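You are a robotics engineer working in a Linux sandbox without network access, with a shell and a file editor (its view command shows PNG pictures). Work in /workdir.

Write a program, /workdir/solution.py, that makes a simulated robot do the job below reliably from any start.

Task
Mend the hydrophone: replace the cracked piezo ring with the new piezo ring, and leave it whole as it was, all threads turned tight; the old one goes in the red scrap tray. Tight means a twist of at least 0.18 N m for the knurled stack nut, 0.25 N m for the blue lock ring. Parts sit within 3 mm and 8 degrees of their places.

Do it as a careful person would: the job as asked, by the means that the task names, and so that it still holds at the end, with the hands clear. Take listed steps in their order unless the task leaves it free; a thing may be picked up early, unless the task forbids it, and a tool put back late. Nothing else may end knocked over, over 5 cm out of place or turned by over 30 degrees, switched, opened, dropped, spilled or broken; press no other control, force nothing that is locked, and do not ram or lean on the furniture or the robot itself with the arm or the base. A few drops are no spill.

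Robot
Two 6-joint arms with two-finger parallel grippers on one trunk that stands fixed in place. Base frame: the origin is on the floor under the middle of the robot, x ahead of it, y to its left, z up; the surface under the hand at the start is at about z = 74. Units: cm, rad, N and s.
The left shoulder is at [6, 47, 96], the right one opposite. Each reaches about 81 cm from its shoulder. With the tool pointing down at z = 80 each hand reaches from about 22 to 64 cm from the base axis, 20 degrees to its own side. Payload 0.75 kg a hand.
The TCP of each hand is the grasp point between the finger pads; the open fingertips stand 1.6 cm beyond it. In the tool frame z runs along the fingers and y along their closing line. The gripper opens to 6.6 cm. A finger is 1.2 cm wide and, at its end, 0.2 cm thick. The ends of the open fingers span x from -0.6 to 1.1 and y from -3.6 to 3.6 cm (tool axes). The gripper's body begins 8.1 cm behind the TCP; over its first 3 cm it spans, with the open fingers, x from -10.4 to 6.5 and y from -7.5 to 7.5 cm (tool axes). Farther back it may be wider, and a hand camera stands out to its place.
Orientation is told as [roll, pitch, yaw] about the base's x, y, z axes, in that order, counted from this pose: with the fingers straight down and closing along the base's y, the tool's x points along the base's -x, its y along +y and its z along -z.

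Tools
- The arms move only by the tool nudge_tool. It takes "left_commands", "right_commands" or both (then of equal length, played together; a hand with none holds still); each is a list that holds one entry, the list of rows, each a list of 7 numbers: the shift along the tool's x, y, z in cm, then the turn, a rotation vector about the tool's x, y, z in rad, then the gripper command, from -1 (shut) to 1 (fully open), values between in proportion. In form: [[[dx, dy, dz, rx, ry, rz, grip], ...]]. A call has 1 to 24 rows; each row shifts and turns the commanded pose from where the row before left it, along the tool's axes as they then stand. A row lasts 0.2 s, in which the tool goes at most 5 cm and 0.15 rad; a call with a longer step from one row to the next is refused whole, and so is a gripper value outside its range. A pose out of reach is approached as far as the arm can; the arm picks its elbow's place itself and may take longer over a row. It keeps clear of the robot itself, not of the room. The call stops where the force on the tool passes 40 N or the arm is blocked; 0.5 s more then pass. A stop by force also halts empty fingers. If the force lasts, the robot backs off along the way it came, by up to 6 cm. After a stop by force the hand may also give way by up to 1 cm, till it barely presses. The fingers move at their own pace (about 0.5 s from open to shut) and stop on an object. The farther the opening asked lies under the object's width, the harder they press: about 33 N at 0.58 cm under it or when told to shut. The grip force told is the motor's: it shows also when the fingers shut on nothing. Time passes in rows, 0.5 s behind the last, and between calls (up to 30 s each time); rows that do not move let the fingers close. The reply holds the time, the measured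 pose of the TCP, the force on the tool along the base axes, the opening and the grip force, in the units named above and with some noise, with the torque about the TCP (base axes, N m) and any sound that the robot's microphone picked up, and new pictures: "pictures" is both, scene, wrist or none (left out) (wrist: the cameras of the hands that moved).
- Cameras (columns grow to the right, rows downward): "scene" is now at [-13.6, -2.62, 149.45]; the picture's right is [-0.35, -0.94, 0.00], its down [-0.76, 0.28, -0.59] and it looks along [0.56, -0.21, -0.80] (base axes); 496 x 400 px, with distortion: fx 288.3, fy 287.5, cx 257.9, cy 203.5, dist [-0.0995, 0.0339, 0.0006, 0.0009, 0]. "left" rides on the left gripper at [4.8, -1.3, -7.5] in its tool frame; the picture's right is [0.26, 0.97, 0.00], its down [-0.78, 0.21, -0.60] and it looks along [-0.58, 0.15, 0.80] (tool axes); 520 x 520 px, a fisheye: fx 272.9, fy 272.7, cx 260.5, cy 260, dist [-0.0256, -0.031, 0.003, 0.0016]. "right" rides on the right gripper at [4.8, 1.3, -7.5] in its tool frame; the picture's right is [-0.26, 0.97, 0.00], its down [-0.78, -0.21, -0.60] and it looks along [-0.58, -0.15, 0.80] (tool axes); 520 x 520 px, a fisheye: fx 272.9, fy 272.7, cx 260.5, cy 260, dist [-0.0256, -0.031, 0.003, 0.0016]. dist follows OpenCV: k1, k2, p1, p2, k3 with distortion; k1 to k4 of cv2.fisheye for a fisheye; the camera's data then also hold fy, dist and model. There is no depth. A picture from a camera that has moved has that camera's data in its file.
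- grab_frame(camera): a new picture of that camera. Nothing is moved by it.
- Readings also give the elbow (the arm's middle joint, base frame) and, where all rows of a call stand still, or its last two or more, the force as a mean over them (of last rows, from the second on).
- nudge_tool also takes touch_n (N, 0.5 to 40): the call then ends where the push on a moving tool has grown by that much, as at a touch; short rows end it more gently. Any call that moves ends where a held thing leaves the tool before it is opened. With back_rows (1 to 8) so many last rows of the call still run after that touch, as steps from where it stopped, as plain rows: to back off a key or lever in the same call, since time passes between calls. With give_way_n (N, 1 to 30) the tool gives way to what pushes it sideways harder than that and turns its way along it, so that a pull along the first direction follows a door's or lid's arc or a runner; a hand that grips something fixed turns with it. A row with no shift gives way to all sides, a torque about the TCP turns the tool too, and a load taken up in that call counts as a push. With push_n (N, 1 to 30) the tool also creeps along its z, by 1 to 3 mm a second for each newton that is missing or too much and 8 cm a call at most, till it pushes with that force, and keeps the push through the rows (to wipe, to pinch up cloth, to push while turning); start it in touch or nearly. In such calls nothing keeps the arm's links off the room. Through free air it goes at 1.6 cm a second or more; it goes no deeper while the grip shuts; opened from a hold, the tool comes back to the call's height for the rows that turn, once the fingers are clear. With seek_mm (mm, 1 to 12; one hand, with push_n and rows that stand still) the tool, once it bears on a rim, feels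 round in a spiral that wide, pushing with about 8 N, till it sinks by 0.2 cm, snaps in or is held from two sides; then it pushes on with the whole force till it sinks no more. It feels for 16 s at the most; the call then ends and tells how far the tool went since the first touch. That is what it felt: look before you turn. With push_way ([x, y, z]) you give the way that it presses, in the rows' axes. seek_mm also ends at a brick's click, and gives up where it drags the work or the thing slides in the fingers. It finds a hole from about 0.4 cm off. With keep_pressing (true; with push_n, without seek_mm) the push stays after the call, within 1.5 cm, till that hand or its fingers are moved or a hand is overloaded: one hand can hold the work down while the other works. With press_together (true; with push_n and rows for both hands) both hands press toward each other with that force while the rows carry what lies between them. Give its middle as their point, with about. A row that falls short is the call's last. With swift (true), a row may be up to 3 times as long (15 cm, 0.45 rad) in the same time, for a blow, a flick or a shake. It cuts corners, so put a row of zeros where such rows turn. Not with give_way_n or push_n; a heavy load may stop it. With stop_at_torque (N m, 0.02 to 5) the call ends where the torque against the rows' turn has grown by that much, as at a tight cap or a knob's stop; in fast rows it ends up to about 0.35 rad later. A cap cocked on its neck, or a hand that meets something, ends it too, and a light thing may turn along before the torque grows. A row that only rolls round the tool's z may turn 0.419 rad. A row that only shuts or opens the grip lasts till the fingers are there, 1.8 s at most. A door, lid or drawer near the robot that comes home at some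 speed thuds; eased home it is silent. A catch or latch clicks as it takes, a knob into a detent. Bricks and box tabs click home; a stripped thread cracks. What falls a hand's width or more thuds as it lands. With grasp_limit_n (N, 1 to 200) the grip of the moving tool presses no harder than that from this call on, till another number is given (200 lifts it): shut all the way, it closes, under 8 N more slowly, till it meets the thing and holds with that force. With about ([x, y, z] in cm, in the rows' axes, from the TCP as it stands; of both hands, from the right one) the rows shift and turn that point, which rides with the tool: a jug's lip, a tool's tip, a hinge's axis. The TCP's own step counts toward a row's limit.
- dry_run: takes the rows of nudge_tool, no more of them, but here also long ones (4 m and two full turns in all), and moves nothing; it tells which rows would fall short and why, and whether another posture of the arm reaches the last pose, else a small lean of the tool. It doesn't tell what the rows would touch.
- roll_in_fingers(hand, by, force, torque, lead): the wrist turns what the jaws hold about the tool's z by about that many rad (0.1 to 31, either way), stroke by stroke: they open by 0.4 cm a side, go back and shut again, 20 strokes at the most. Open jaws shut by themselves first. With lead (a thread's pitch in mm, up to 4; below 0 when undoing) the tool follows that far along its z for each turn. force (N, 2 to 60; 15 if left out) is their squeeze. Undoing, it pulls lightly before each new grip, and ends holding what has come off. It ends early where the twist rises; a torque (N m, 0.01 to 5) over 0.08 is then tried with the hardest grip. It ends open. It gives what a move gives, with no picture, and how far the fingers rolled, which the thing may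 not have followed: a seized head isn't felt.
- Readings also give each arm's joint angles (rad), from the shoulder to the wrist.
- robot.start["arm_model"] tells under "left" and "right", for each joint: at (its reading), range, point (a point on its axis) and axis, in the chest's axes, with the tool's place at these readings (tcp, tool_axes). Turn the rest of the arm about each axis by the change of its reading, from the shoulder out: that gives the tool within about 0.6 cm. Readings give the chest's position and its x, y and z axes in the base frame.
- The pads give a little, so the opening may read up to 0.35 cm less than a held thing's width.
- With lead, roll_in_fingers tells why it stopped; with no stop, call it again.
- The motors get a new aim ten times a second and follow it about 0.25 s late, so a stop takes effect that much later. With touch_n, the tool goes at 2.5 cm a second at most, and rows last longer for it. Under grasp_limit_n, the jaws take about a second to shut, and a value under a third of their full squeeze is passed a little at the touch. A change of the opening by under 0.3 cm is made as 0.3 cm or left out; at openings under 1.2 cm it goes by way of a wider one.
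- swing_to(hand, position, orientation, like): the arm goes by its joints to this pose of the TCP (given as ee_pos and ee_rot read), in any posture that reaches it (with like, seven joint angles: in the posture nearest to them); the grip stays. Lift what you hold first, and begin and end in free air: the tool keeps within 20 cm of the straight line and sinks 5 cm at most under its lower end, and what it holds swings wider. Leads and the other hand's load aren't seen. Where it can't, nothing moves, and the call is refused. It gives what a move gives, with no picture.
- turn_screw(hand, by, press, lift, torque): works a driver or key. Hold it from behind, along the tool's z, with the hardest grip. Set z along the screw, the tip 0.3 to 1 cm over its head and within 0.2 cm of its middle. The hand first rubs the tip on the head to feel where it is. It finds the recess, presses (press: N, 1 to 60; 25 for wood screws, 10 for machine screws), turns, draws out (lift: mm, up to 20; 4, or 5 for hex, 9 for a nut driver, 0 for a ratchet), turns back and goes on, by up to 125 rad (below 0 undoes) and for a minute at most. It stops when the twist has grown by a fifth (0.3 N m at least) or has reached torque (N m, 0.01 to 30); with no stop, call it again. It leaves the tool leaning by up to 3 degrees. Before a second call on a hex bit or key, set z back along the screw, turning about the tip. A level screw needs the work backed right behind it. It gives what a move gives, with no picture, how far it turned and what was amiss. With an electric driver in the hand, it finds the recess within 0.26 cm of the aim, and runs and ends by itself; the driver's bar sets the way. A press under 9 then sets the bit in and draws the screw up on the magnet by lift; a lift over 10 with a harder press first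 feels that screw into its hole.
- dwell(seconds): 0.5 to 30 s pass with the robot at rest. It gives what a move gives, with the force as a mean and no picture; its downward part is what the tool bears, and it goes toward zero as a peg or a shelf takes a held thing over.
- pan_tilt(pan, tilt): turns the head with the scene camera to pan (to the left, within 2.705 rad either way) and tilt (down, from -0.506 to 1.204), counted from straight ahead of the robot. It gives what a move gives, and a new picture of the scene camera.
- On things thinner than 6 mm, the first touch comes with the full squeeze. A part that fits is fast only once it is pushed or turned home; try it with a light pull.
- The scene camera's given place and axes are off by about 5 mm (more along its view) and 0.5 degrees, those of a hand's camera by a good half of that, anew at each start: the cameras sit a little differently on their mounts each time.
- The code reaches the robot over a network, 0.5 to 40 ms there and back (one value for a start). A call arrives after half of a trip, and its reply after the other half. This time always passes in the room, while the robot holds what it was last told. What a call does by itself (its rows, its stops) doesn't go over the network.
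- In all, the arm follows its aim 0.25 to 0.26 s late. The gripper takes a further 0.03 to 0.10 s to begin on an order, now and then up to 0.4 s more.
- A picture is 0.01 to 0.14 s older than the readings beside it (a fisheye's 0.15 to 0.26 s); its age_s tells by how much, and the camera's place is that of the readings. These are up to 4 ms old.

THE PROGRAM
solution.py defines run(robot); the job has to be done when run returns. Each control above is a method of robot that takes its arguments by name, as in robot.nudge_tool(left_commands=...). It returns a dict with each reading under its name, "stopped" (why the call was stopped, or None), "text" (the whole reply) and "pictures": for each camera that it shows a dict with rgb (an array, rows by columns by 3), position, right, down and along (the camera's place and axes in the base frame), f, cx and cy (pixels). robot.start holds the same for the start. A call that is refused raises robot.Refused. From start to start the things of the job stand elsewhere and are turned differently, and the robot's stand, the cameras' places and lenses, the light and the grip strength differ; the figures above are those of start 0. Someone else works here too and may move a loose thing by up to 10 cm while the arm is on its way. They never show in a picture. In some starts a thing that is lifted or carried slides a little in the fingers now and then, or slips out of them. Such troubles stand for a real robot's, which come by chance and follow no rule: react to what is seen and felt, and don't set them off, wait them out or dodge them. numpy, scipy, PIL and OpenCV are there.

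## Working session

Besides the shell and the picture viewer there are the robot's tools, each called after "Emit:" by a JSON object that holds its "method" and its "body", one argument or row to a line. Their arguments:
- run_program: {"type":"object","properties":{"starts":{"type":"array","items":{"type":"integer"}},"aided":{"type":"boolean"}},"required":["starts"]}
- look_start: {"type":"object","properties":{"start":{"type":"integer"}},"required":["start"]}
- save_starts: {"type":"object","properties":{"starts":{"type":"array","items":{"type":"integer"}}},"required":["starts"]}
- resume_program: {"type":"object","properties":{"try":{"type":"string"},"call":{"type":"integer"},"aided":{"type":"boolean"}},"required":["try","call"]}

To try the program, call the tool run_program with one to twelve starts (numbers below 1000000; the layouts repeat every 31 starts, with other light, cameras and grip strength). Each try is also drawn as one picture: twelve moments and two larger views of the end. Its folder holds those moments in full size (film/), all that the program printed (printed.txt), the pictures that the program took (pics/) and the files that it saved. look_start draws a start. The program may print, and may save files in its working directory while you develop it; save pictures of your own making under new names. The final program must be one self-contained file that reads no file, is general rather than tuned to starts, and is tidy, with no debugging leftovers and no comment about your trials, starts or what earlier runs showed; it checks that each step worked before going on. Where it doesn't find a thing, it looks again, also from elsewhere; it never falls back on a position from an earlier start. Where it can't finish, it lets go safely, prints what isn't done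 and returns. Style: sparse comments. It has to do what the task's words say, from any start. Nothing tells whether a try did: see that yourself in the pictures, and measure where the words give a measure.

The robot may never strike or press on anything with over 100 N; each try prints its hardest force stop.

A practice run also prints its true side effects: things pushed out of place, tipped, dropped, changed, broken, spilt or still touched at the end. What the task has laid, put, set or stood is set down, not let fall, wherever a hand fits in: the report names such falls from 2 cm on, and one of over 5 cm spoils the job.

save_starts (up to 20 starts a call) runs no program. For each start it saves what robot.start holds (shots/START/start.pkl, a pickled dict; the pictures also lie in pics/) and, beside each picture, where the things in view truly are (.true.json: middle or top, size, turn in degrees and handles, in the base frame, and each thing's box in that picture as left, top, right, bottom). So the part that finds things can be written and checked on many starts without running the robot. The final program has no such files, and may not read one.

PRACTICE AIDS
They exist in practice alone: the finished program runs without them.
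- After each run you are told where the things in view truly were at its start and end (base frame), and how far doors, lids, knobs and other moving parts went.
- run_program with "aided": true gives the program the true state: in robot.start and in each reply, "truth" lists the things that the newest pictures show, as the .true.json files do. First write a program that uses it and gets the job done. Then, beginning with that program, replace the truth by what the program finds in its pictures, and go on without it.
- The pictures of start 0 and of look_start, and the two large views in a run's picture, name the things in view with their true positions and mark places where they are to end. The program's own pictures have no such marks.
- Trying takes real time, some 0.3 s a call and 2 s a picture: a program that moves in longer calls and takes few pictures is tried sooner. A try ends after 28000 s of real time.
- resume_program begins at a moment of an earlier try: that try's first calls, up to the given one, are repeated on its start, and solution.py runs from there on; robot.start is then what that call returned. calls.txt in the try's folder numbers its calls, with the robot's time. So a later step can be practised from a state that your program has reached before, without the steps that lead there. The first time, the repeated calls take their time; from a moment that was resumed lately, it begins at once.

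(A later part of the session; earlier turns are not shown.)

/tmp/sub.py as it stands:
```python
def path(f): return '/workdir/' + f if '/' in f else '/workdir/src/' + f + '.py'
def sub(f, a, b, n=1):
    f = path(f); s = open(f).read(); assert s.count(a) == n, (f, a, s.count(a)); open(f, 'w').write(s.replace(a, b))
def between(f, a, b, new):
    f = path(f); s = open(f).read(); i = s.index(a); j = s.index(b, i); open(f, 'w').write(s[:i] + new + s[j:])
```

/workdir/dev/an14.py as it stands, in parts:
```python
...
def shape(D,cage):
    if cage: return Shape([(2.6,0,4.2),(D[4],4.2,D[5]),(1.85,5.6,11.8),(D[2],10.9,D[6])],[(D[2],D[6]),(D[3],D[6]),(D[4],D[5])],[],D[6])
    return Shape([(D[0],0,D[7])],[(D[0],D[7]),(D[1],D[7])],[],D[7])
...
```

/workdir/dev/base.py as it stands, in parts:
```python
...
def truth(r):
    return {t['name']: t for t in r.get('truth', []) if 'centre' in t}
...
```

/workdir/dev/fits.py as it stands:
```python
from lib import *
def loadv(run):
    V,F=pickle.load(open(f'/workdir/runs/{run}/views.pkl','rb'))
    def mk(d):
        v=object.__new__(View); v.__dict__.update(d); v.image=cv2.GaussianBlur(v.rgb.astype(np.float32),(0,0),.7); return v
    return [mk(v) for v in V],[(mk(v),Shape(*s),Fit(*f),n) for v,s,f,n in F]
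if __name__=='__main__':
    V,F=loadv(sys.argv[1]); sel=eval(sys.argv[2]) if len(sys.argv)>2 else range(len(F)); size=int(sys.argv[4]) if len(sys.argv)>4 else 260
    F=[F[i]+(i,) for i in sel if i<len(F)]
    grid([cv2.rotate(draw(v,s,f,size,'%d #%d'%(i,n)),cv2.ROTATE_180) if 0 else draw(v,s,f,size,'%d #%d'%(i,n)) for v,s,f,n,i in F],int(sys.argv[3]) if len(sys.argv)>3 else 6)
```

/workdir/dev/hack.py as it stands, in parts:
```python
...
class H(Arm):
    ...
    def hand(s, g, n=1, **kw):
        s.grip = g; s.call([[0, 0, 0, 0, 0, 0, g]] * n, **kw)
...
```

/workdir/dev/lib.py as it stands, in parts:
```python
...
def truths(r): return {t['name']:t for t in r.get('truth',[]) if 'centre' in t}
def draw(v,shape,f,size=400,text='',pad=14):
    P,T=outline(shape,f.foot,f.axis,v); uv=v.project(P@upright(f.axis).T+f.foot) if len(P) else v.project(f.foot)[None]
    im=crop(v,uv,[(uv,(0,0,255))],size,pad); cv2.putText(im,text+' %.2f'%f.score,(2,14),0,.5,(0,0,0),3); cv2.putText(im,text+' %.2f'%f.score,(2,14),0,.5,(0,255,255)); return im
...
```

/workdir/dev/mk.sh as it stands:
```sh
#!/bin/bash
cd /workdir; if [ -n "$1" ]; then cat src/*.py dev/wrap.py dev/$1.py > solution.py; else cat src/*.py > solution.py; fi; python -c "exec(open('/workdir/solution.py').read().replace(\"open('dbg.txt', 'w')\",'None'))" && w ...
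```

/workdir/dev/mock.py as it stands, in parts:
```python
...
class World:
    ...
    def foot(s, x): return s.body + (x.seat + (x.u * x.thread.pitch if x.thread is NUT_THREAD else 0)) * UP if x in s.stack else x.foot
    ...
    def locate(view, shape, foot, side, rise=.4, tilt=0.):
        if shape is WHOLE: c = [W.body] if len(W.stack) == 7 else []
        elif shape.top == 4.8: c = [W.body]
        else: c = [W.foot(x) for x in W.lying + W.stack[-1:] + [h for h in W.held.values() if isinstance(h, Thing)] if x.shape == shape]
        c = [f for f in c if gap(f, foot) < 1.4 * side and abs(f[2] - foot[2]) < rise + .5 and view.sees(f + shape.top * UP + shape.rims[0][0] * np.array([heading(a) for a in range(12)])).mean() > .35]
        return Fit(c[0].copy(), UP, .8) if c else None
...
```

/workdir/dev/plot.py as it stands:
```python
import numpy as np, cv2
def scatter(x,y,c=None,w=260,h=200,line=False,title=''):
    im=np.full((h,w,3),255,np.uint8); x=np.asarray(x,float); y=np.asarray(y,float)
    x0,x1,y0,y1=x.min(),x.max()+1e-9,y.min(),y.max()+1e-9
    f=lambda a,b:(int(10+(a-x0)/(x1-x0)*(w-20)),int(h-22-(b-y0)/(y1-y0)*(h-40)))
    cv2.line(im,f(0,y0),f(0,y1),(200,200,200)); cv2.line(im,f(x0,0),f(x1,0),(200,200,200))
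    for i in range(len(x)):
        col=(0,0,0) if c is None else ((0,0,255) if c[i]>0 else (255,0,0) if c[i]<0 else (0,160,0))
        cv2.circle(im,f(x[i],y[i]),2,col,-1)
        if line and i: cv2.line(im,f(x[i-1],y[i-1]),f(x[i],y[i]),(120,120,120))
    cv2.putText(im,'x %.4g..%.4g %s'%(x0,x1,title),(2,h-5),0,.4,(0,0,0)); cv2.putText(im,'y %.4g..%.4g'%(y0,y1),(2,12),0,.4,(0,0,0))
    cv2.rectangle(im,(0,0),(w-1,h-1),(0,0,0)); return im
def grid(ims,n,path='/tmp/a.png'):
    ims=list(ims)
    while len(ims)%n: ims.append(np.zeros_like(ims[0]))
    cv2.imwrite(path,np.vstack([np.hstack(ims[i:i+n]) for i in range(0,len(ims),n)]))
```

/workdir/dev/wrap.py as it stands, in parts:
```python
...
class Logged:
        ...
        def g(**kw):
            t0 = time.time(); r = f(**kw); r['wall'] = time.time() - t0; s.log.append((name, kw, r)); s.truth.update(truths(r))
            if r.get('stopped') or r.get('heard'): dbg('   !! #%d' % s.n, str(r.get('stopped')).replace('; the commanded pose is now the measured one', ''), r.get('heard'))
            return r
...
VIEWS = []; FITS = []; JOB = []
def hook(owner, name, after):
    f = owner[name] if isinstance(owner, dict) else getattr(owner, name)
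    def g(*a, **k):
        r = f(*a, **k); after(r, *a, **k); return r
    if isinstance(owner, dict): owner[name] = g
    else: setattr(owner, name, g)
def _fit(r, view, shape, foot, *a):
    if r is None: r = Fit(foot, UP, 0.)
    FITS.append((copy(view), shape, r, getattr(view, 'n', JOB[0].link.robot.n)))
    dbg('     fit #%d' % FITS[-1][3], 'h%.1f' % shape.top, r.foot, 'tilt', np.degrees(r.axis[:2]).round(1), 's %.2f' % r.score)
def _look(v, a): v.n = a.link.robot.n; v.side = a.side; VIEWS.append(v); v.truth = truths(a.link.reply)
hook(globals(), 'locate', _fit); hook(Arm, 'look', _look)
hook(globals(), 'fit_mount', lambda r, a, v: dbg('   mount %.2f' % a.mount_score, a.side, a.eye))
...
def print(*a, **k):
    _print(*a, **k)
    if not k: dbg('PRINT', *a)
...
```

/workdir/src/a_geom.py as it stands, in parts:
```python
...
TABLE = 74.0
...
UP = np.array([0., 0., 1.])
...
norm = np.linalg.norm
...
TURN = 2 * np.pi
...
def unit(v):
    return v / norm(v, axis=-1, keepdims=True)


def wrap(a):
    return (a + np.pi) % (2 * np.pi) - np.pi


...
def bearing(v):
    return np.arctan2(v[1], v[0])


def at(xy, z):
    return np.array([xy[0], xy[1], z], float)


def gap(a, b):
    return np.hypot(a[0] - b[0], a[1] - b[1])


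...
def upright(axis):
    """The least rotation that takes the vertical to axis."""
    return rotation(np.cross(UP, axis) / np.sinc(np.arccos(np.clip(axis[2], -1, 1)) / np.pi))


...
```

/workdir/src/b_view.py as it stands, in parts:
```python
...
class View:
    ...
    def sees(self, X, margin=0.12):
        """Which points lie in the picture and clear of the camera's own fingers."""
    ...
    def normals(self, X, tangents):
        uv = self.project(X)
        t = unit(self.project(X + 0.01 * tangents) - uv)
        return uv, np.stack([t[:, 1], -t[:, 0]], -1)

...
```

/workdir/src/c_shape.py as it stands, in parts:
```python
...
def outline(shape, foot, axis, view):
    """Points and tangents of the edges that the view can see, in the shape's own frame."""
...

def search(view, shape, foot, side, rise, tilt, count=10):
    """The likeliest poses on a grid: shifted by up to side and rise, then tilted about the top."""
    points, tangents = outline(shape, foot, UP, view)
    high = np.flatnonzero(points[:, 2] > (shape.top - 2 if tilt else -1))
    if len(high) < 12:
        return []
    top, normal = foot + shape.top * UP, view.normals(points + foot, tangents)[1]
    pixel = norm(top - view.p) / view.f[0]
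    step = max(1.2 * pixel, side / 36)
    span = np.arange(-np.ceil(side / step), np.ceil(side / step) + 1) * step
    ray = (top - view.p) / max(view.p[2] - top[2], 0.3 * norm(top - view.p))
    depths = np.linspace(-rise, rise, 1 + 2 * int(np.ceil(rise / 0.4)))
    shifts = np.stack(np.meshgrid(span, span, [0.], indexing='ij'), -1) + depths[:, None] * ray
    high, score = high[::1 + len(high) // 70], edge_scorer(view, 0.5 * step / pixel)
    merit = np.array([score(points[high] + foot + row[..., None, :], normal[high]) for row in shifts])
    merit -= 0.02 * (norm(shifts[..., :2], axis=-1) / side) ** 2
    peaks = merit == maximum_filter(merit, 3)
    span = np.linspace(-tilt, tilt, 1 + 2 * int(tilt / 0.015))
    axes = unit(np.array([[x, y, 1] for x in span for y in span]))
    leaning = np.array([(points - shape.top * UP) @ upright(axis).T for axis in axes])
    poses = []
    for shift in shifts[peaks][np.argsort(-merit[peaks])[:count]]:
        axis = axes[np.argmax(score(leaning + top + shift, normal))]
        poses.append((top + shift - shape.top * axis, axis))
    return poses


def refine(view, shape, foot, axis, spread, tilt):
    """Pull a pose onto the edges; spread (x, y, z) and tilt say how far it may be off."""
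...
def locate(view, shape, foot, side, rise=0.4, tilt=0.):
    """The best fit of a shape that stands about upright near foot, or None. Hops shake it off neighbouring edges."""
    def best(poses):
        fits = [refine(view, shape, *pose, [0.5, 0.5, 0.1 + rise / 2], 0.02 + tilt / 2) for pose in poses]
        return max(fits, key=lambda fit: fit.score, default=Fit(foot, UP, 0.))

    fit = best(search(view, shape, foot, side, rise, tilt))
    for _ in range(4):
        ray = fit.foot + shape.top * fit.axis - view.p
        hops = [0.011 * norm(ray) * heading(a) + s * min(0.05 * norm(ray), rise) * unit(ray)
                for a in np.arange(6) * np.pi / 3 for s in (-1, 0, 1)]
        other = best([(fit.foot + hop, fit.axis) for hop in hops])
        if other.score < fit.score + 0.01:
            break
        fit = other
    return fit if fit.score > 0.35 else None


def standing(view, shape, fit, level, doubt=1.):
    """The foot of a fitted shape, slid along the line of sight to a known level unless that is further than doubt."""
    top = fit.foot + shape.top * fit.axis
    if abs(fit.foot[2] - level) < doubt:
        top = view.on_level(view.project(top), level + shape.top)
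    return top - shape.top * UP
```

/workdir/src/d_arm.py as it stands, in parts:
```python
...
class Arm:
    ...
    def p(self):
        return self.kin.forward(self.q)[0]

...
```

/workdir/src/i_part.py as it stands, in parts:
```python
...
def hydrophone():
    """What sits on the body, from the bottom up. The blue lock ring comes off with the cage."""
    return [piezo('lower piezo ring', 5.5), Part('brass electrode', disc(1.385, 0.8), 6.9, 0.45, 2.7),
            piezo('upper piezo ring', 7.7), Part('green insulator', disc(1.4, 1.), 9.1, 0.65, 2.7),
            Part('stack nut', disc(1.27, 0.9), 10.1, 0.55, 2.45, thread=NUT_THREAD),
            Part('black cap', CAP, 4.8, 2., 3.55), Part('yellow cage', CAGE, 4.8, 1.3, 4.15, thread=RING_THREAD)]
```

View /tmp/a.png

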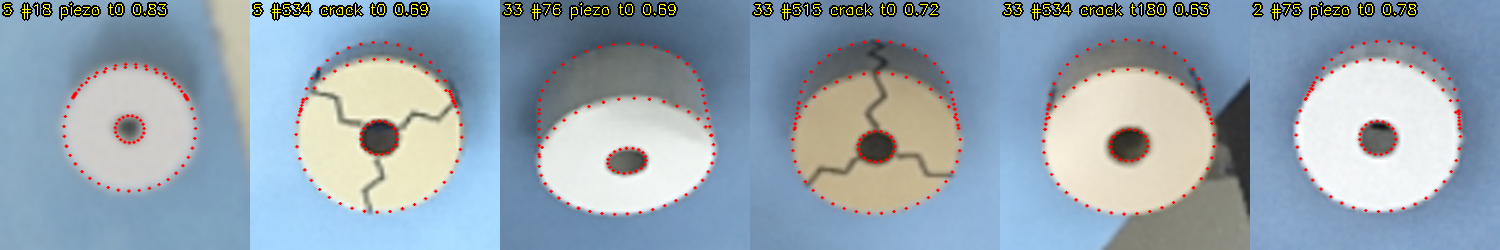

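```bash
cd /workdir/dev; cat > t2.py <<'EOF'
from fits import *
ims=[]
for run,a,b in [('040_start5',255,290),('038_start2',340,375)]:
    V,F=loadv(run)
    for v,s,f,n in F:
        if abs(s.top-1.4)<1e-6 and f.score>.5 and a<n<b and gap(v.hand[0],f.foot)<8: ims.append(draw(v,s,f,250,'%s #%d z%.0f'%(run[9:],n,f.foot[2])))
grid(ims[:18],6)
EOF
python t2.py
```

```text
(no output)
```

View /tmp/a.png

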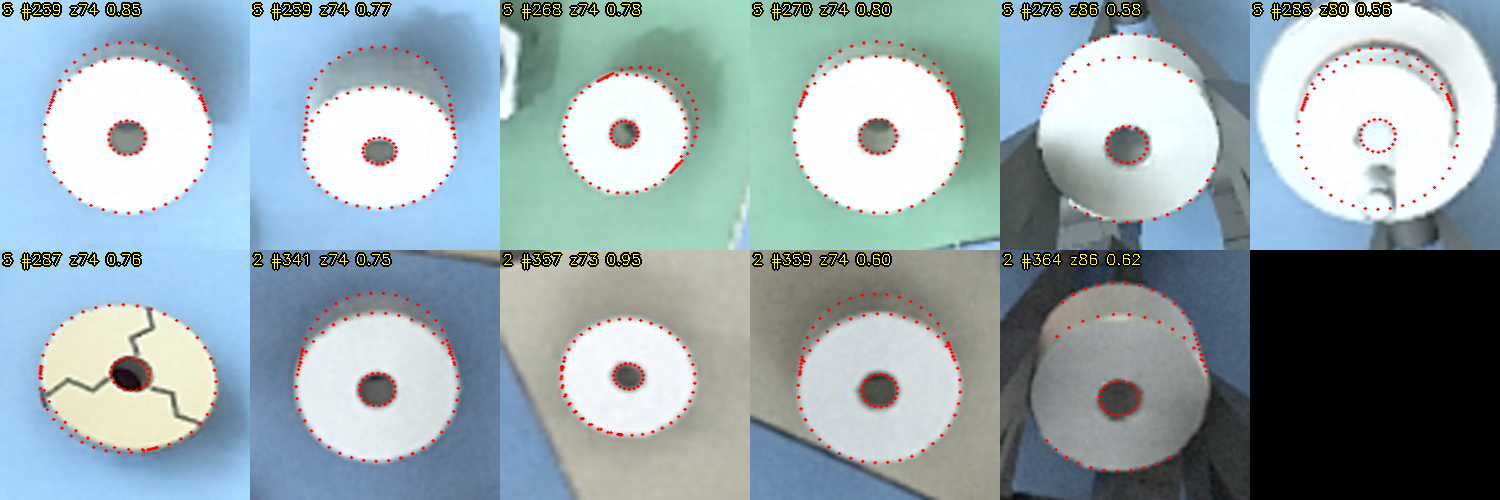

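```bash
cd /workdir; cp -r src old/src_0740; cat > /tmp/e2.py <<'EOF'
import sys; sys.path.insert(0,'/tmp')
from sub import *
between('c_shape', "def search(", "    pixel = norm(top", '''def search(view, shape, foot, axis, side, rise, tilt, count=10):
    """The likeliest poses on a grid: shifted by up to side and rise, then tilted about the top."""
    own, tangents = outline(shape, foot, axis, view)
    high = np.flatnonzero(own[:, 2] > (shape.top - 2 if tilt else -1))
    if len(high) < 12:
        return []
    points, top = own @ upright(axis).T, foot + shape.top * axis
    normal = view.normals(points + foot, tangents @ upright(axis).T)[1]
''')
sub('c_shape', "axes = unit(np.array([[x, y, 1] for x in span for y in span]))", "axes = unit(axis + np.array([[x, y, 0] for x in span for y in span]))")
sub('c_shape', "(points - shape.top * UP) @ upright(axis).T for axis in axes", "(own - shape.top * UP) @ upright(axis).T for axis in axes")
sub('c_shape', "search(view, shape, foot, side, rise, tilt))", "search(view, shape, foot, UP, side, rise, tilt))")
sub('c_shape', "def standing(", '''def locate_toppled(view, shape, place, side):
    """The best fit of a shape that lies on its side near a place, or None."""
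    middle, fits = at(place, TABLE + shape.solids[0][0]), []
    for axis in map(heading, np.arange(24) * TURN / 24):
        poses = search(view, shape, middle - shape.top / 2 * axis, axis, side, 0., 0., 2)
        fits += [refine(view, shape, *pose, [0.5, 0.5, 0.2], 0.15) for pose in poses]
    return max((fit for fit in fits if fit.score > 0.35), key=lambda fit: fit.score, default=None)


def standing(''')
sub('dev/wrap.py', "def _fit(r, view, shape, foot, *a):", "def light(v):\n    v = copy(v); del v.image; return v\ndef _fit(r, view, shape, foot, *a):")
sub('dev/wrap.py', "FITS.append((copy(view), shape", "FITS.append((light(view), shape")
sub('dev/wrap.py', "VIEWS.append(v); v.truth = truths(a.link.reply)", "v.truth = truths(a.link.reply); VIEWS.append(light(v))")
sub('dev/wrap.py', "hook(globals(), 'locate', _fit);", "hook(globals(), 'locate', _fit); hook(globals(), 'locate_toppled', _fit);")
sub('dev/wrap.py', "np.degrees(r.axis[:2]).round(1), 's %.2f'", "np.degrees(r.axis[:2]).round(1) if r.axis[2] > .5 else 'SIDE %.0f' % np.degrees(bearing(r.axis)), 's %.2f'")
EOF
python /tmp/e2.py; cd dev; cat > t5.py <<'EOF'
from fits import *
import time
ims=[]; H={p.name:p for p in hydrophone()}
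for run,key,part,a in [('039_start43','phone cap','black cap',0),('040_start1','nut','stack nut',480)]:
    V,F=loadv(run); k=0
    for v in V:
        T=[t for n,t in v.truth.items() if key in n and 60<t['tilt']<120]
        if T and v.n>a and gap(T[0]['centre'],v.p)<25 and v.sees(np.array([T[0]['centre']]))[0] and k<6:
            c=np.array(T[0]['centre']); s=H[part].shape; t0=time.time(); f=locate_toppled(v,s,c+[.5,-.4,0],2.); t1=time.time()-t0; g=locate(v,s,at(c,TABLE),2.,.8); k+=1
            print(run,v.n,c,T[0]['yaw'],'d %.0f'%gap(c,v.p),f and (f.foot+s.top/2*f.axis,round(np.degrees(bearing(f.axis))),round(f.score,2)),'upright',g and round(g.score,2),'%.1fs'%t1)
            if f: ims.append(draw(v,s,f,300,'%s #%d'%(run[9:],v.n)))
grid(ims,4)
EOF
python t5.py; sed -n 20,40p lib.py
```

```text
039_start43 139 [ 52.3 -20.6  75.9] -64.0 d 14 (array([ 52.471, -20.676,  75.746]), 26, np.float64(0.73)) upright None 1.0s
039_start43 141 [ 52.3 -20.6  75.9] -64.0 d 5 (array([ 52.364, -20.691,  75.808]), 26, np.float64(0.69)) upright None 1.1s
039_start43 143 [ 52.3 -20.6  75.9] -64.0 d 9 (array([ 52.438, -20.622,  75.856]), 26, np.float64(0.74)) upright None 1.2s
039_start43 146 [ 52.3 -20.6  75.9] -64.0 d 6 (array([ 52.433, -20.685,  75.801]), 26, np.float64(0.75)) upright 0.41 1.4s
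039_start43 149 [ 52.3 -20.6  75.9] -64.0 d 5 (array([ 52.362, -20.654,  75.819]), 26, np.float64(0.69)) upright 0.49 1.1s
039_start43 151 [ 52.3 -20.6  75.9] -64.0 d 10 (array([ 52.513, -20.731,  75.771]), 26, np.float64(0.67)) upright None 1.2s
040_start1 485 [33.5 -5.7 75.2] 168.0 d 16 (array([33.787, -5.576, 75.273]), 67, np.float64(0.43)) upright 0.41 0.9s
        for q in pts: cv2.circle(im,tuple((((q-o+.5)*k-.5)*16).astype(int).tolist()),16,col,-1,cv2.LINE_AA,4)
    return im
MOUNT0={'right':(np.array([4.82,1.26,-7.41]),rotation([-0.448,-0.583,1.759])),'left':(np.array([4.8,-1.3,-7.37]),rotation([-0.544,-0.419,1.265]))}
OFF1={'left':rad([-1.0, 0.233, 0.096, 2.776, -0.297, -2.022]),'right':rad([0.065, 0.422, -0.251, 0.06, -0.443, 0.433])}
def joints(K,r,side): p,R=readpose(r,side); return K.inverse(p+R@PAD,R,np.array(r[side+'_joint angles'])[K.used])[0]
def posed(K,pic,r,side,off,m=np.zeros(6)):
    v=View(pic); v.q=joints(K,r,side); P,R=K.forward(v.q+off); v.p=P+R@(MOUNT0[side][0]+m[:3]); v.R=R@MOUNT0[side][1]@rotation(m[3:]); v.hand=(P,R,r[side+'_grip_width']); return v
def truths(r): return {t['name']:t for t in r.get('truth',[]) if 'centre' in t}
def draw(v,shape,f,size=400,text='',pad=14):
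    P,T=outline(shape,f.foot,f.axis,v); uv=v.project(P@upright(f.axis).T+f.foot) if len(P) else v.project(f.foot)[None]
    im=crop(v,uv,[(uv,(0,0,255))],size,pad); cv2.putText(im,text+' %.2f'%f.score,(2,14),0,.5,(0,0,0),3); cv2.putText(im,text+' %.2f'%f.score,(2,14),0,.5,(0,255,255)); return im
def views(run):
    V,F=pickle.load(open(f'/workdir/runs/{run}/views.pkl','rb')); out=[]
    for d in V:
        v=object.__new__(View); v.__dict__.update(d); v.image=cv2.GaussianBlur(v.rgb.astype(np.float32),(0,0),.7); out.append(v)
    return out
```

View /tmp/a.png

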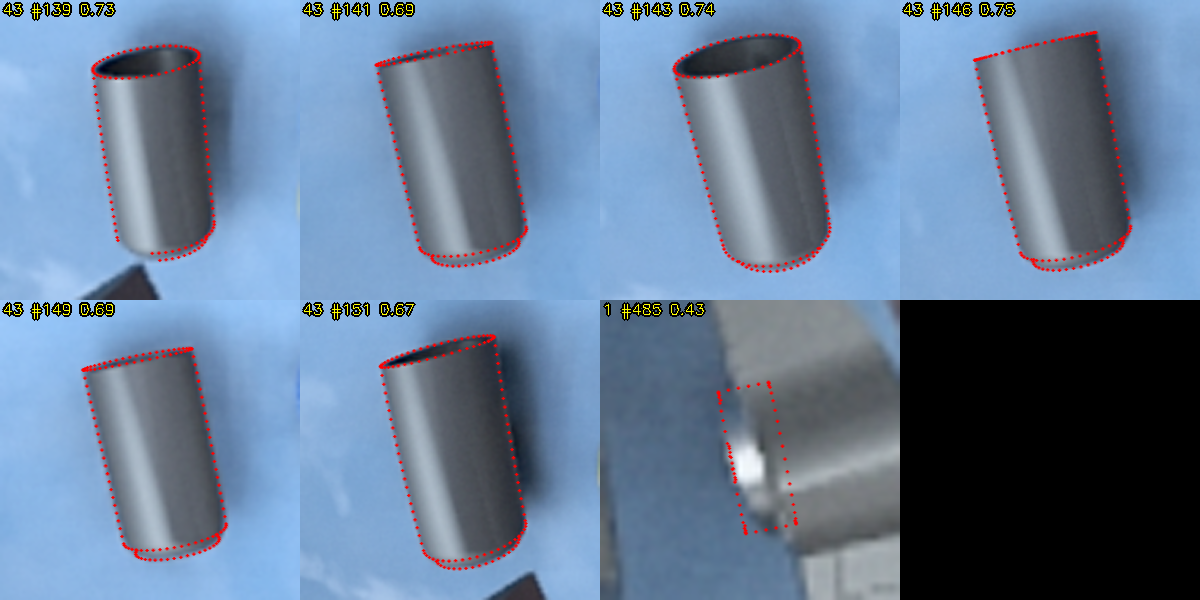

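```bash
cd /workdir; ls; wc -l src/*; cat src/a_geom* src/b_view* src/c_shape*
```

```text
dev
old
pics
runs
shots
solution.py
src
start0
  119 src/a_geom.py
  107 src/b_view.py
  148 src/c_shape.py
  252 src/d_arm.py
   95 src/e_find.py
   68 src/f_calib.py
   62 src/g_room.py
  107 src/h_plan.py
   51 src/i_part.py
  230 src/j_job.py
  287 src/k_job.py
   92 src/l_job.py
  212 src/m_job.py
  111 src/n_main.py
 1941 total
"""Replace the cracked piezo ring of the hydrophone. Lengths in cm, angles in rad."""
from collections import namedtuple
from copy import copy
from functools import partial

import cv2
import numpy as np
from scipy.ndimage import maximum_filter
from scipy.optimize import least_squares
from scipy.spatial.transform import Rotation

TABLE = 74.0
PAD = np.array([0.37, 0, 1.6])  # from the TCP to the middle of the fingertips: the point that all poses refer to
UP = np.array([0., 0., 1.])
DOWN = np.diag([-1., 1., -1.])
norm = np.linalg.norm
rad = np.radians
TURN = 2 * np.pi


class Trouble(Exception):
    """A step could not be finished."""


class Dropped(Trouble):
    """What the hand held has left it."""


def unit(v):
    return v / norm(v, axis=-1, keepdims=True)


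def wrap(a):
    return (a + np.pi) % (2 * np.pi) - np.pi


def rotation(v):
    return cv2.Rodrigues(np.asarray(v, float))[0]


def rotvec(R):
    return Rotation.from_matrix(R).as_rotvec()


def heading(a):
    return np.array([np.cos(a), np.sin(a), 0.])


def bearing(v):
    return np.arctan2(v[1], v[0])


def at(xy, z):
    return np.array([xy[0], xy[1], z], float)


def gap(a, b):
    return np.hypot(a[0] - b[0], a[1] - b[1])


def tool(yaw, lean=0.):
    """Fingers down, leaning forward along yaw; the camera trails and the bracket leads."""
    return rotation(yaw * UP) @ rotation([0, -lean, 0]) @ DOWN


def flipped(yaw, lean):
    """As tool(), rolled by half a turn: the camera is on top."""
    return tool(yaw, lean) @ np.diag([-1., -1., 1.])


def upright(axis):
    """The least rotation that takes the vertical to axis."""
    return rotation(np.cross(UP, axis) / np.sinc(np.arccos(np.clip(axis[2], -1, 1)) / np.pi))


class Kinematics:
    def __init__(self, start, side):
        model = start['arm_model'][side]
        self.used = [i for i, a in enumerate(model['axis']) if norm(a) > 0.5]
        axes, origin = np.array(start['chest axes'], float).T, np.array(start['chest position'], float)
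        self.zero = np.array(model['at'])[self.used]
        self.range = np.array(model['range'])[self.used]
        self.points = np.array(model['point'])[self.used] @ axes.T + origin
        self.axes = unit(np.array(model['axis'])[self.used] @ axes.T)
        self.frame = Rotation.from_matrix(axes @ np.array(model['tool_axes']).T).as_matrix()
        self.pad = axes @ np.array(model['tcp']) + origin + self.frame @ PAD
        self.shoulder = self.points[1]

    def forward(self, q, jacobian=False):
        R, t, axes, points = np.eye(3), np.zeros(3), [], []
        for axis, point, angle in zip(self.axes, self.points, q - self.zero):
            axes.append(R @ axis)
            points.append(R @ point + t)
            Q = rotation(axis * angle)
            t, R = R @ (point - Q @ point) + t, R @ Q
        p = R @ self.pad + t
        if not jacobian:
            return p, R @ self.frame
        axes = np.array(axes)
        return p, R @ self.frame, np.vstack([np.cross(axes, p - np.array(points)).T, axes.T])

    def inverse(self, p, R, q):
        """Joints for a pose near q, and the error that is left."""
        weight = np.array([1, 1, 1, 30, 30, 30.])
        q = np.array(q, float)
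        for _ in range(40):
            p0, R0, J = self.forward(q, True)
            e = np.r_[p - p0, rotvec(R @ R0.T)] * weight
            if norm(e) < 1e-3:
                break
            J = J * weight[:, None]
            step = np.linalg.solve(J.T @ J + 0.05 * np.eye(6), J.T @ e)
            q = q + step * min(1, 0.3 / np.abs(step).max())
        return q, norm(e)

    def room(self, q):
        return min((q - self.range[:, 0]).min(), (self.range[:, 1] - q).min())


# A finger's corners, and the lines along which it stands out against what lies behind it, for a shut gripper.
FINGER_HULL = np.array([(1.05, 0, 1.6), (-0.1, 0, 1.6), (1.05, 0.25, 1.6), (2.6, 0, -4.4), (2.6, 1.8, -4.4),
                        (-1.5, 0, -6.5), (-1.5, 2.5, -6.5), (3.5, 0.1, -5.2), (3.5, 3.5, -5.2), (3.0, 0.1, -6.8),
                        (3.0, 3.5, -6.8)]) - PAD
FINGER_LINES = np.array([[(0.925, 0.33, 1.37), (1.533, 1.61, -1.62)], [(0.15, 0, 1.6), (0.635, 0, 1.6)],
                         [(-1.41, 0.36, -2.08), (-0.17, 0.02, 1.37)]]) - PAD


class View:
    """A picture with its lens and its pose in the base frame."""

    def __init__(self, picture):
        self.rgb = picture['rgb']
        self.image = cv2.GaussianBlur(self.rgb.astype(np.float32), (0, 0), 0.7)
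        self.p = np.array(picture['position'], float)
        axes = np.array([picture['right'], picture['down'], picture['along']], float).T
        self.R = Rotation.from_matrix(axes).as_matrix()
        self.f = np.array([picture['f'], picture.get('fy', picture['f'])])
        self.c = np.array([picture['cx'], picture['cy']])
        self.k = np.array(picture['dist'], float)
        self.fisheye = picture.get('model') == 'fisheye'
        self.hand = None

    def pixels(self, X):
        k = self.k
        if self.fisheye:
            r = np.hypot(X[..., 0], X[..., 1]) + 1e-12
            t = np.arctan2(r, X[..., 2])
            s = np.minimum(t * t, 1.5)
            d = t * (1 + s * (k[0] + s * (k[1] + s * (k[2] + s * k[3]))))
            return X[..., :2] * (d / r)[..., None] * self.f + self.c
        depth = np.maximum(X[..., 2], 1e-3)
        x, y = X[..., 0] / depth, X[..., 1] / depth
        s = np.minimum(x * x + y * y, 2.)
        g = 1 + s * (k[0] + s * (k[1] + s * k[4]))
        return np.stack([x * g + 2 * k[2] * x * y + k[3] * (s + 2 * x * x),
                         y * g + k[2] * (s + 2 * y * y) + 2 * k[3] * x * y], -1) * self.f + self.c

    def project(self, X):
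        return self.pixels((np.asarray(X, float) - self.p) @ self.R)

    def sample(self, image, uv):
        uv = np.asarray(uv, np.float32)
        flat = uv.reshape(-1, 2)
        n = len(flat)
        flat = np.vstack([flat, np.zeros((-n % 256 + 256, 2), np.float32)]).reshape(-1, 256, 2)
        out = cv2.remap(image, flat, None, cv2.INTER_LINEAR, borderMode=cv2.BORDER_REPLICATE)
        return out.reshape(-1, *image.shape[2:])[:n].reshape(*uv.shape[:-1], *image.shape[2:])

    def sees(self, X, margin=0.12):
        """Which points lie in the picture and clear of the camera's own fingers."""
        uv = self.project(X)
        size = np.array(self.rgb.shape[1::-1])
        seen = ((uv > 3) & (uv < size - 4)).all(-1)
        if self.fisheye:
            seen &= norm(uv - self.c, axis=-1) < 0.52 * size[0]
        if self.hand is None:
            return seen
        p, R, width = self.hand
        eye, local = (self.p - p) @ R, (X - p) @ R
        for side in (-1, 1):
            corners = np.array([[x + margin * sx, side * (width / 2 + y + margin * sy), z + margin]
                                for x, y, z in FINGER_HULL for sx in (-1, 1) for sy in (-1, 1)])
            mask = np.zeros(self.rgb.shape[:2], np.uint8)
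            cv2.fillConvexPoly(mask, cv2.convexHull(self.project(corners @ R.T + p).astype(np.int32)), 1)
            beyond = np.maximum(side * local[..., 1], side * eye[1]) > width / 2 - margin
            seen &= ~(beyond & (self.sample(mask, uv) > 0))
        return seen

    def normals(self, X, tangents):
        uv = self.project(X)
        t = unit(self.project(X + 0.01 * tangents) - uv)
        return uv, np.stack([t[:, 1], -t[:, 0]], -1)

    def edges(self, uv, normal, reach, colour=None):
        """Offset and strength of the best edge along each normal; colour asks for one kind of step."""
        t = np.arange(-reach - 1, reach + 1.01, 0.5)
        line = uv[:, None] + t[None, :, None] * normal[:, None]
        along = np.stack([-normal[:, 1], normal[:, 0]], -1)[:, None]
        profile = sum(self.sample(self.image, line + s * along) for s in (-1, 0, 1)) / 3
        step = profile[:, 2:] - profile[:, :-2]
        g = norm(step, axis=-1) if colour is None else step @ colour
        t = t[2:-2]
        a, b, c = g[:, :-2], g[:, 1:-1], g[:, 2:]
        merit = np.where((b >= a) & (b >= c) & (b > 0), np.sqrt(np.abs(b)) / (1 + (t / reach) ** 2), 0)
        i, k = np.arange(len(uv)), merit.argmax(1)
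        a, b, c = a[i, k], b[i, k], c[i, k]
        fine = np.clip(0.5 * (a - c) / np.minimum(a - 2 * b + c, -1e-6), -1, 1)
        return t[k] + 0.5 * fine, np.where(merit[i, k] > 0, b, 0)

    def rays(self, uv):
        m = (np.asarray(uv, float) - self.c) / self.f
        X = np.concatenate([m, np.ones_like(m[..., :1])], -1)
        if self.fisheye:
            d = np.hypot(m[..., 0], m[..., 1]) + 1e-12
            t = d
            for _ in range(10):
                t = np.minimum(d / np.polyval([*self.k[::-1], 1], np.minimum(t * t, 1.5)), 1.5)
            X[..., :2] *= (np.tan(t) / d)[..., None]
        else:
            for _ in range(10):
                X[..., :2] += m - (self.pixels(X) - self.c) / self.f
        return unit(X) @ self.R.T

    def on_level(self, uv, z):
        ray = self.rays(uv)
        return self.p + ray * ((z - self.p[2]) / np.minimum(ray[..., 2], -1e-3))[..., None]


# A turned shape, heights from its foot: solids (radius, bore, bottom, top), rims (radius, height) and
# sides (radius, bottom, top).
Shape = namedtuple('Shape', 'solids rims sides top')
Fit = namedtuple('Fit', 'foot axis score')


def unhidden(shape, points, eye):
    """Which points the shape does not hide from the eye, all in the shape's own frame."""
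    seen, ray = np.ones(len(points), bool), eye - points
    rise = np.where(np.abs(ray[:, 2]) < 1e-6, 1e-6, ray[:, 2])
    nearest = -(points[:, :2] * ray[:, :2]).sum(1) / ((ray[:, :2] ** 2).sum(1) + 1e-9)
    for r, bore, z0, z1 in shape.solids:
        ends = (np.array([[z0 + 0.02], [z1 - 0.02]]) - points[:, 2]) / rise
        enter, leave = np.maximum(ends.min(0), 0), np.minimum(ends.max(0), 1)
        first, closest, last = (norm(points[:, :2] + s[:, None] * ray[:, :2], axis=1)
                                for s in (enter, np.clip(nearest, enter, leave), leave))
        seen &= (leave <= enter) | (closest > r - 0.01) | (np.maximum(first, last) < bore)
    return seen


def outline(shape, foot, axis, view):
    """Points and tangents of the edges that the view can see, in the shape's own frame."""
    Q = upright(axis)
    eye = (view.p - foot) @ Q
    points, tangents = [], []
    for r, z in shape.rims:
        a = np.linspace(0, 2 * np.pi, int(14 + 18 * r), endpoint=False)
        points.append(np.c_[r * np.cos(a), r * np.sin(a), np.full(len(a), z)])
        tangents.append(np.c_[-np.sin(a), np.cos(a), 0 * a])
    for r, z0, z1 in shape.sides:
        if gap(eye, (0, 0)) > 1.1 * r:
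            z = np.linspace(z0, z1, int(4 + 3 * (z1 - z0)))[1:-1]
            for s in (-1, 1):
                a = bearing(eye) + s * np.arccos(r / gap(eye, (0, 0)))
                points.append(r * heading(a) + z[:, None] * UP)
                tangents.append(np.tile(s * UP, (len(z), 1)))
    points, tangents = np.vstack(points), np.vstack(tangents)
    seen = view.sees(points @ Q.T + foot) & unhidden(shape, points, eye)
    return points[seen], tangents[seen]


def edge_scorer(view, blur):
    """A function that tells how well sets of points lie on edges of the right direction."""
    smooth = cv2.GaussianBlur(view.image, (0, 0), blur)
    gx, gy = cv2.Sobel(smooth, cv2.CV_32F, 1, 0, scale=0.125), cv2.Sobel(smooth, cv2.CV_32F, 0, 1, scale=0.125)
    tensor = np.dstack([(gx * gx).sum(2), (gx * gy).sum(2), (gy * gy).sum(2)])

    def score(points, normal):
        J, (nx, ny) = view.sample(tensor, view.project(points)), normal.T
        across = np.maximum(J[..., 0] * nx * nx + 2 * J[..., 1] * nx * ny + J[..., 2] * ny * ny, 0)
        total = J[..., 0] + J[..., 2] + 1e-6
        return ((across / total) ** 8 * np.sqrt(total) / (np.sqrt(total) + 12 / blur)).mean(-1)
    return score


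def search(view, shape, foot, axis, side, rise, tilt, count=10):
    """The likeliest poses on a grid: shifted by up to side and rise, then tilted about the top."""
    own, tangents = outline(shape, foot, axis, view)
    high = np.flatnonzero(own[:, 2] > (shape.top - 2 if tilt else -1))
    if len(high) < 12:
        return []
    points, top = own @ upright(axis).T, foot + shape.top * axis
    normal = view.normals(points + foot, tangents @ upright(axis).T)[1]
    pixel = norm(top - view.p) / view.f[0]
    step = max(1.2 * pixel, side / 36)
    span = np.arange(-np.ceil(side / step), np.ceil(side / step) + 1) * step
    ray = (top - view.p) / max(view.p[2] - top[2], 0.3 * norm(top - view.p))
    depths = np.linspace(-rise, rise, 1 + 2 * int(np.ceil(rise / 0.4)))
    shifts = np.stack(np.meshgrid(span, span, [0.], indexing='ij'), -1) + depths[:, None] * ray
    high, score = high[::1 + len(high) // 70], edge_scorer(view, 0.5 * step / pixel)
    merit = np.array([score(points[high] + foot + row[..., None, :], normal[high]) for row in shifts])
    merit -= 0.02 * (norm(shifts[..., :2], axis=-1) / side) ** 2
    peaks = merit == maximum_filter(merit, 3)
    span = np.linspace(-tilt, tilt, 1 + 2 * int(tilt / 0.015))
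    axes = unit(axis + np.array([[x, y, 0] for x in span for y in span]))
    leaning = np.array([(own - shape.top * UP) @ upright(axis).T for axis in axes])
    poses = []
    for shift in shifts[peaks][np.argsort(-merit[peaks])[:count]]:
        axis = axes[np.argmax(score(leaning + top + shift, normal))]
        poses.append((top + shift - shape.top * axis, axis))
    return poses


def refine(view, shape, foot, axis, spread, tilt):
    """Pull a pose onto the edges; spread (x, y, z) and tilt say how far it may be off."""
    middle = foot + shape.top * axis
    sigma = np.r_[spread, tilt, tilt] + 1e-5
    x, score = np.zeros(5), 0.

    def pose(x):
        a = unit(axis + [x[3], x[4], 0])
        return middle + x[:3] - shape.top * a, a

    for reach in (2, 2, 1.5, 1.5):
        f, a = pose(x)
        points, tangents = outline(shape, f, a, view)
        if len(points) < 12:
            return Fit(f, a, 0.)
        Q = upright(a)
        uv, normal = view.normals(points @ Q.T + f, tangents @ Q.T)
        offset, strength = view.edges(uv, normal, reach)
        moved = [pose(x + d) for d in 1e-4 * np.eye(5)]
        J = np.array([((view.project(points @ upright(a).T + f) - uv) * normal).sum(1) for f, a in moved]).T / 1e-4
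        step = np.zeros(5)
        for _ in range(5):
            w = strength ** 2 / (strength ** 2 + 60) / (1 + ((J @ step - offset) / (0.3 * reach)) ** 2)
            step = np.linalg.solve(J.T * w @ J + np.diag(sigma ** -2), J.T @ (w * offset) - x / sigma ** 2)
        x = x + step
        score = np.mean(np.exp(-((J @ step - offset) / 0.7) ** 2) * strength ** 2 / (strength ** 2 + 20))
    in_sight = len(points) / sum(14 + 18 * r for r, _ in shape.rims)
    return Fit(*pose(x), score * min(1, in_sight / 0.3))


def locate(view, shape, foot, side, rise=0.4, tilt=0.):
    """The best fit of a shape that stands about upright near foot, or None. Hops shake it off neighbouring edges."""
    def best(poses):
        fits = [refine(view, shape, *pose, [0.5, 0.5, 0.1 + rise / 2], 0.02 + tilt / 2) for pose in poses]
        return max(fits, key=lambda fit: fit.score, default=Fit(foot, UP, 0.))

    fit = best(search(view, shape, foot, UP, side, rise, tilt))
    for _ in range(4):
        ray = fit.foot + shape.top * fit.axis - view.p
        hops = [0.011 * norm(ray) * heading(a) + s * min(0.05 * norm(ray), rise) * unit(ray)
                for a in np.arange(6) * np.pi / 3 for s in (-1, 0, 1)]
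        other = best([(fit.foot + hop, fit.axis) for hop in hops])
        if other.score < fit.score + 0.01:
            break
        fit = other
    return fit if fit.score > 0.35 else None


def locate_toppled(view, shape, place, side):
    """The best fit of a shape that lies on its side near a place, or None."""
    middle, fits = at(place, TABLE + shape.solids[0][0]), []
    for axis in map(heading, np.arange(24) * TURN / 24):
        poses = search(view, shape, middle - shape.top / 2 * axis, axis, side, 0., 0., 2)
        fits += [refine(view, shape, *pose, [0.5, 0.5, 0.2], 0.15) for pose in poses]
    return max((fit for fit in fits if fit.score > 0.35), key=lambda fit: fit.score, default=None)


def standing(view, shape, fit, level, doubt=1.):
    """The foot of a fitted shape, slid along the line of sight to a known level unless that is further than doubt."""
    top = fit.foot + shape.top * fit.axis
    if abs(fit.foot[2] - level) < doubt:
        top = view.on_level(view.project(top), level + shape.top)
    return top - shape.top * UP
```

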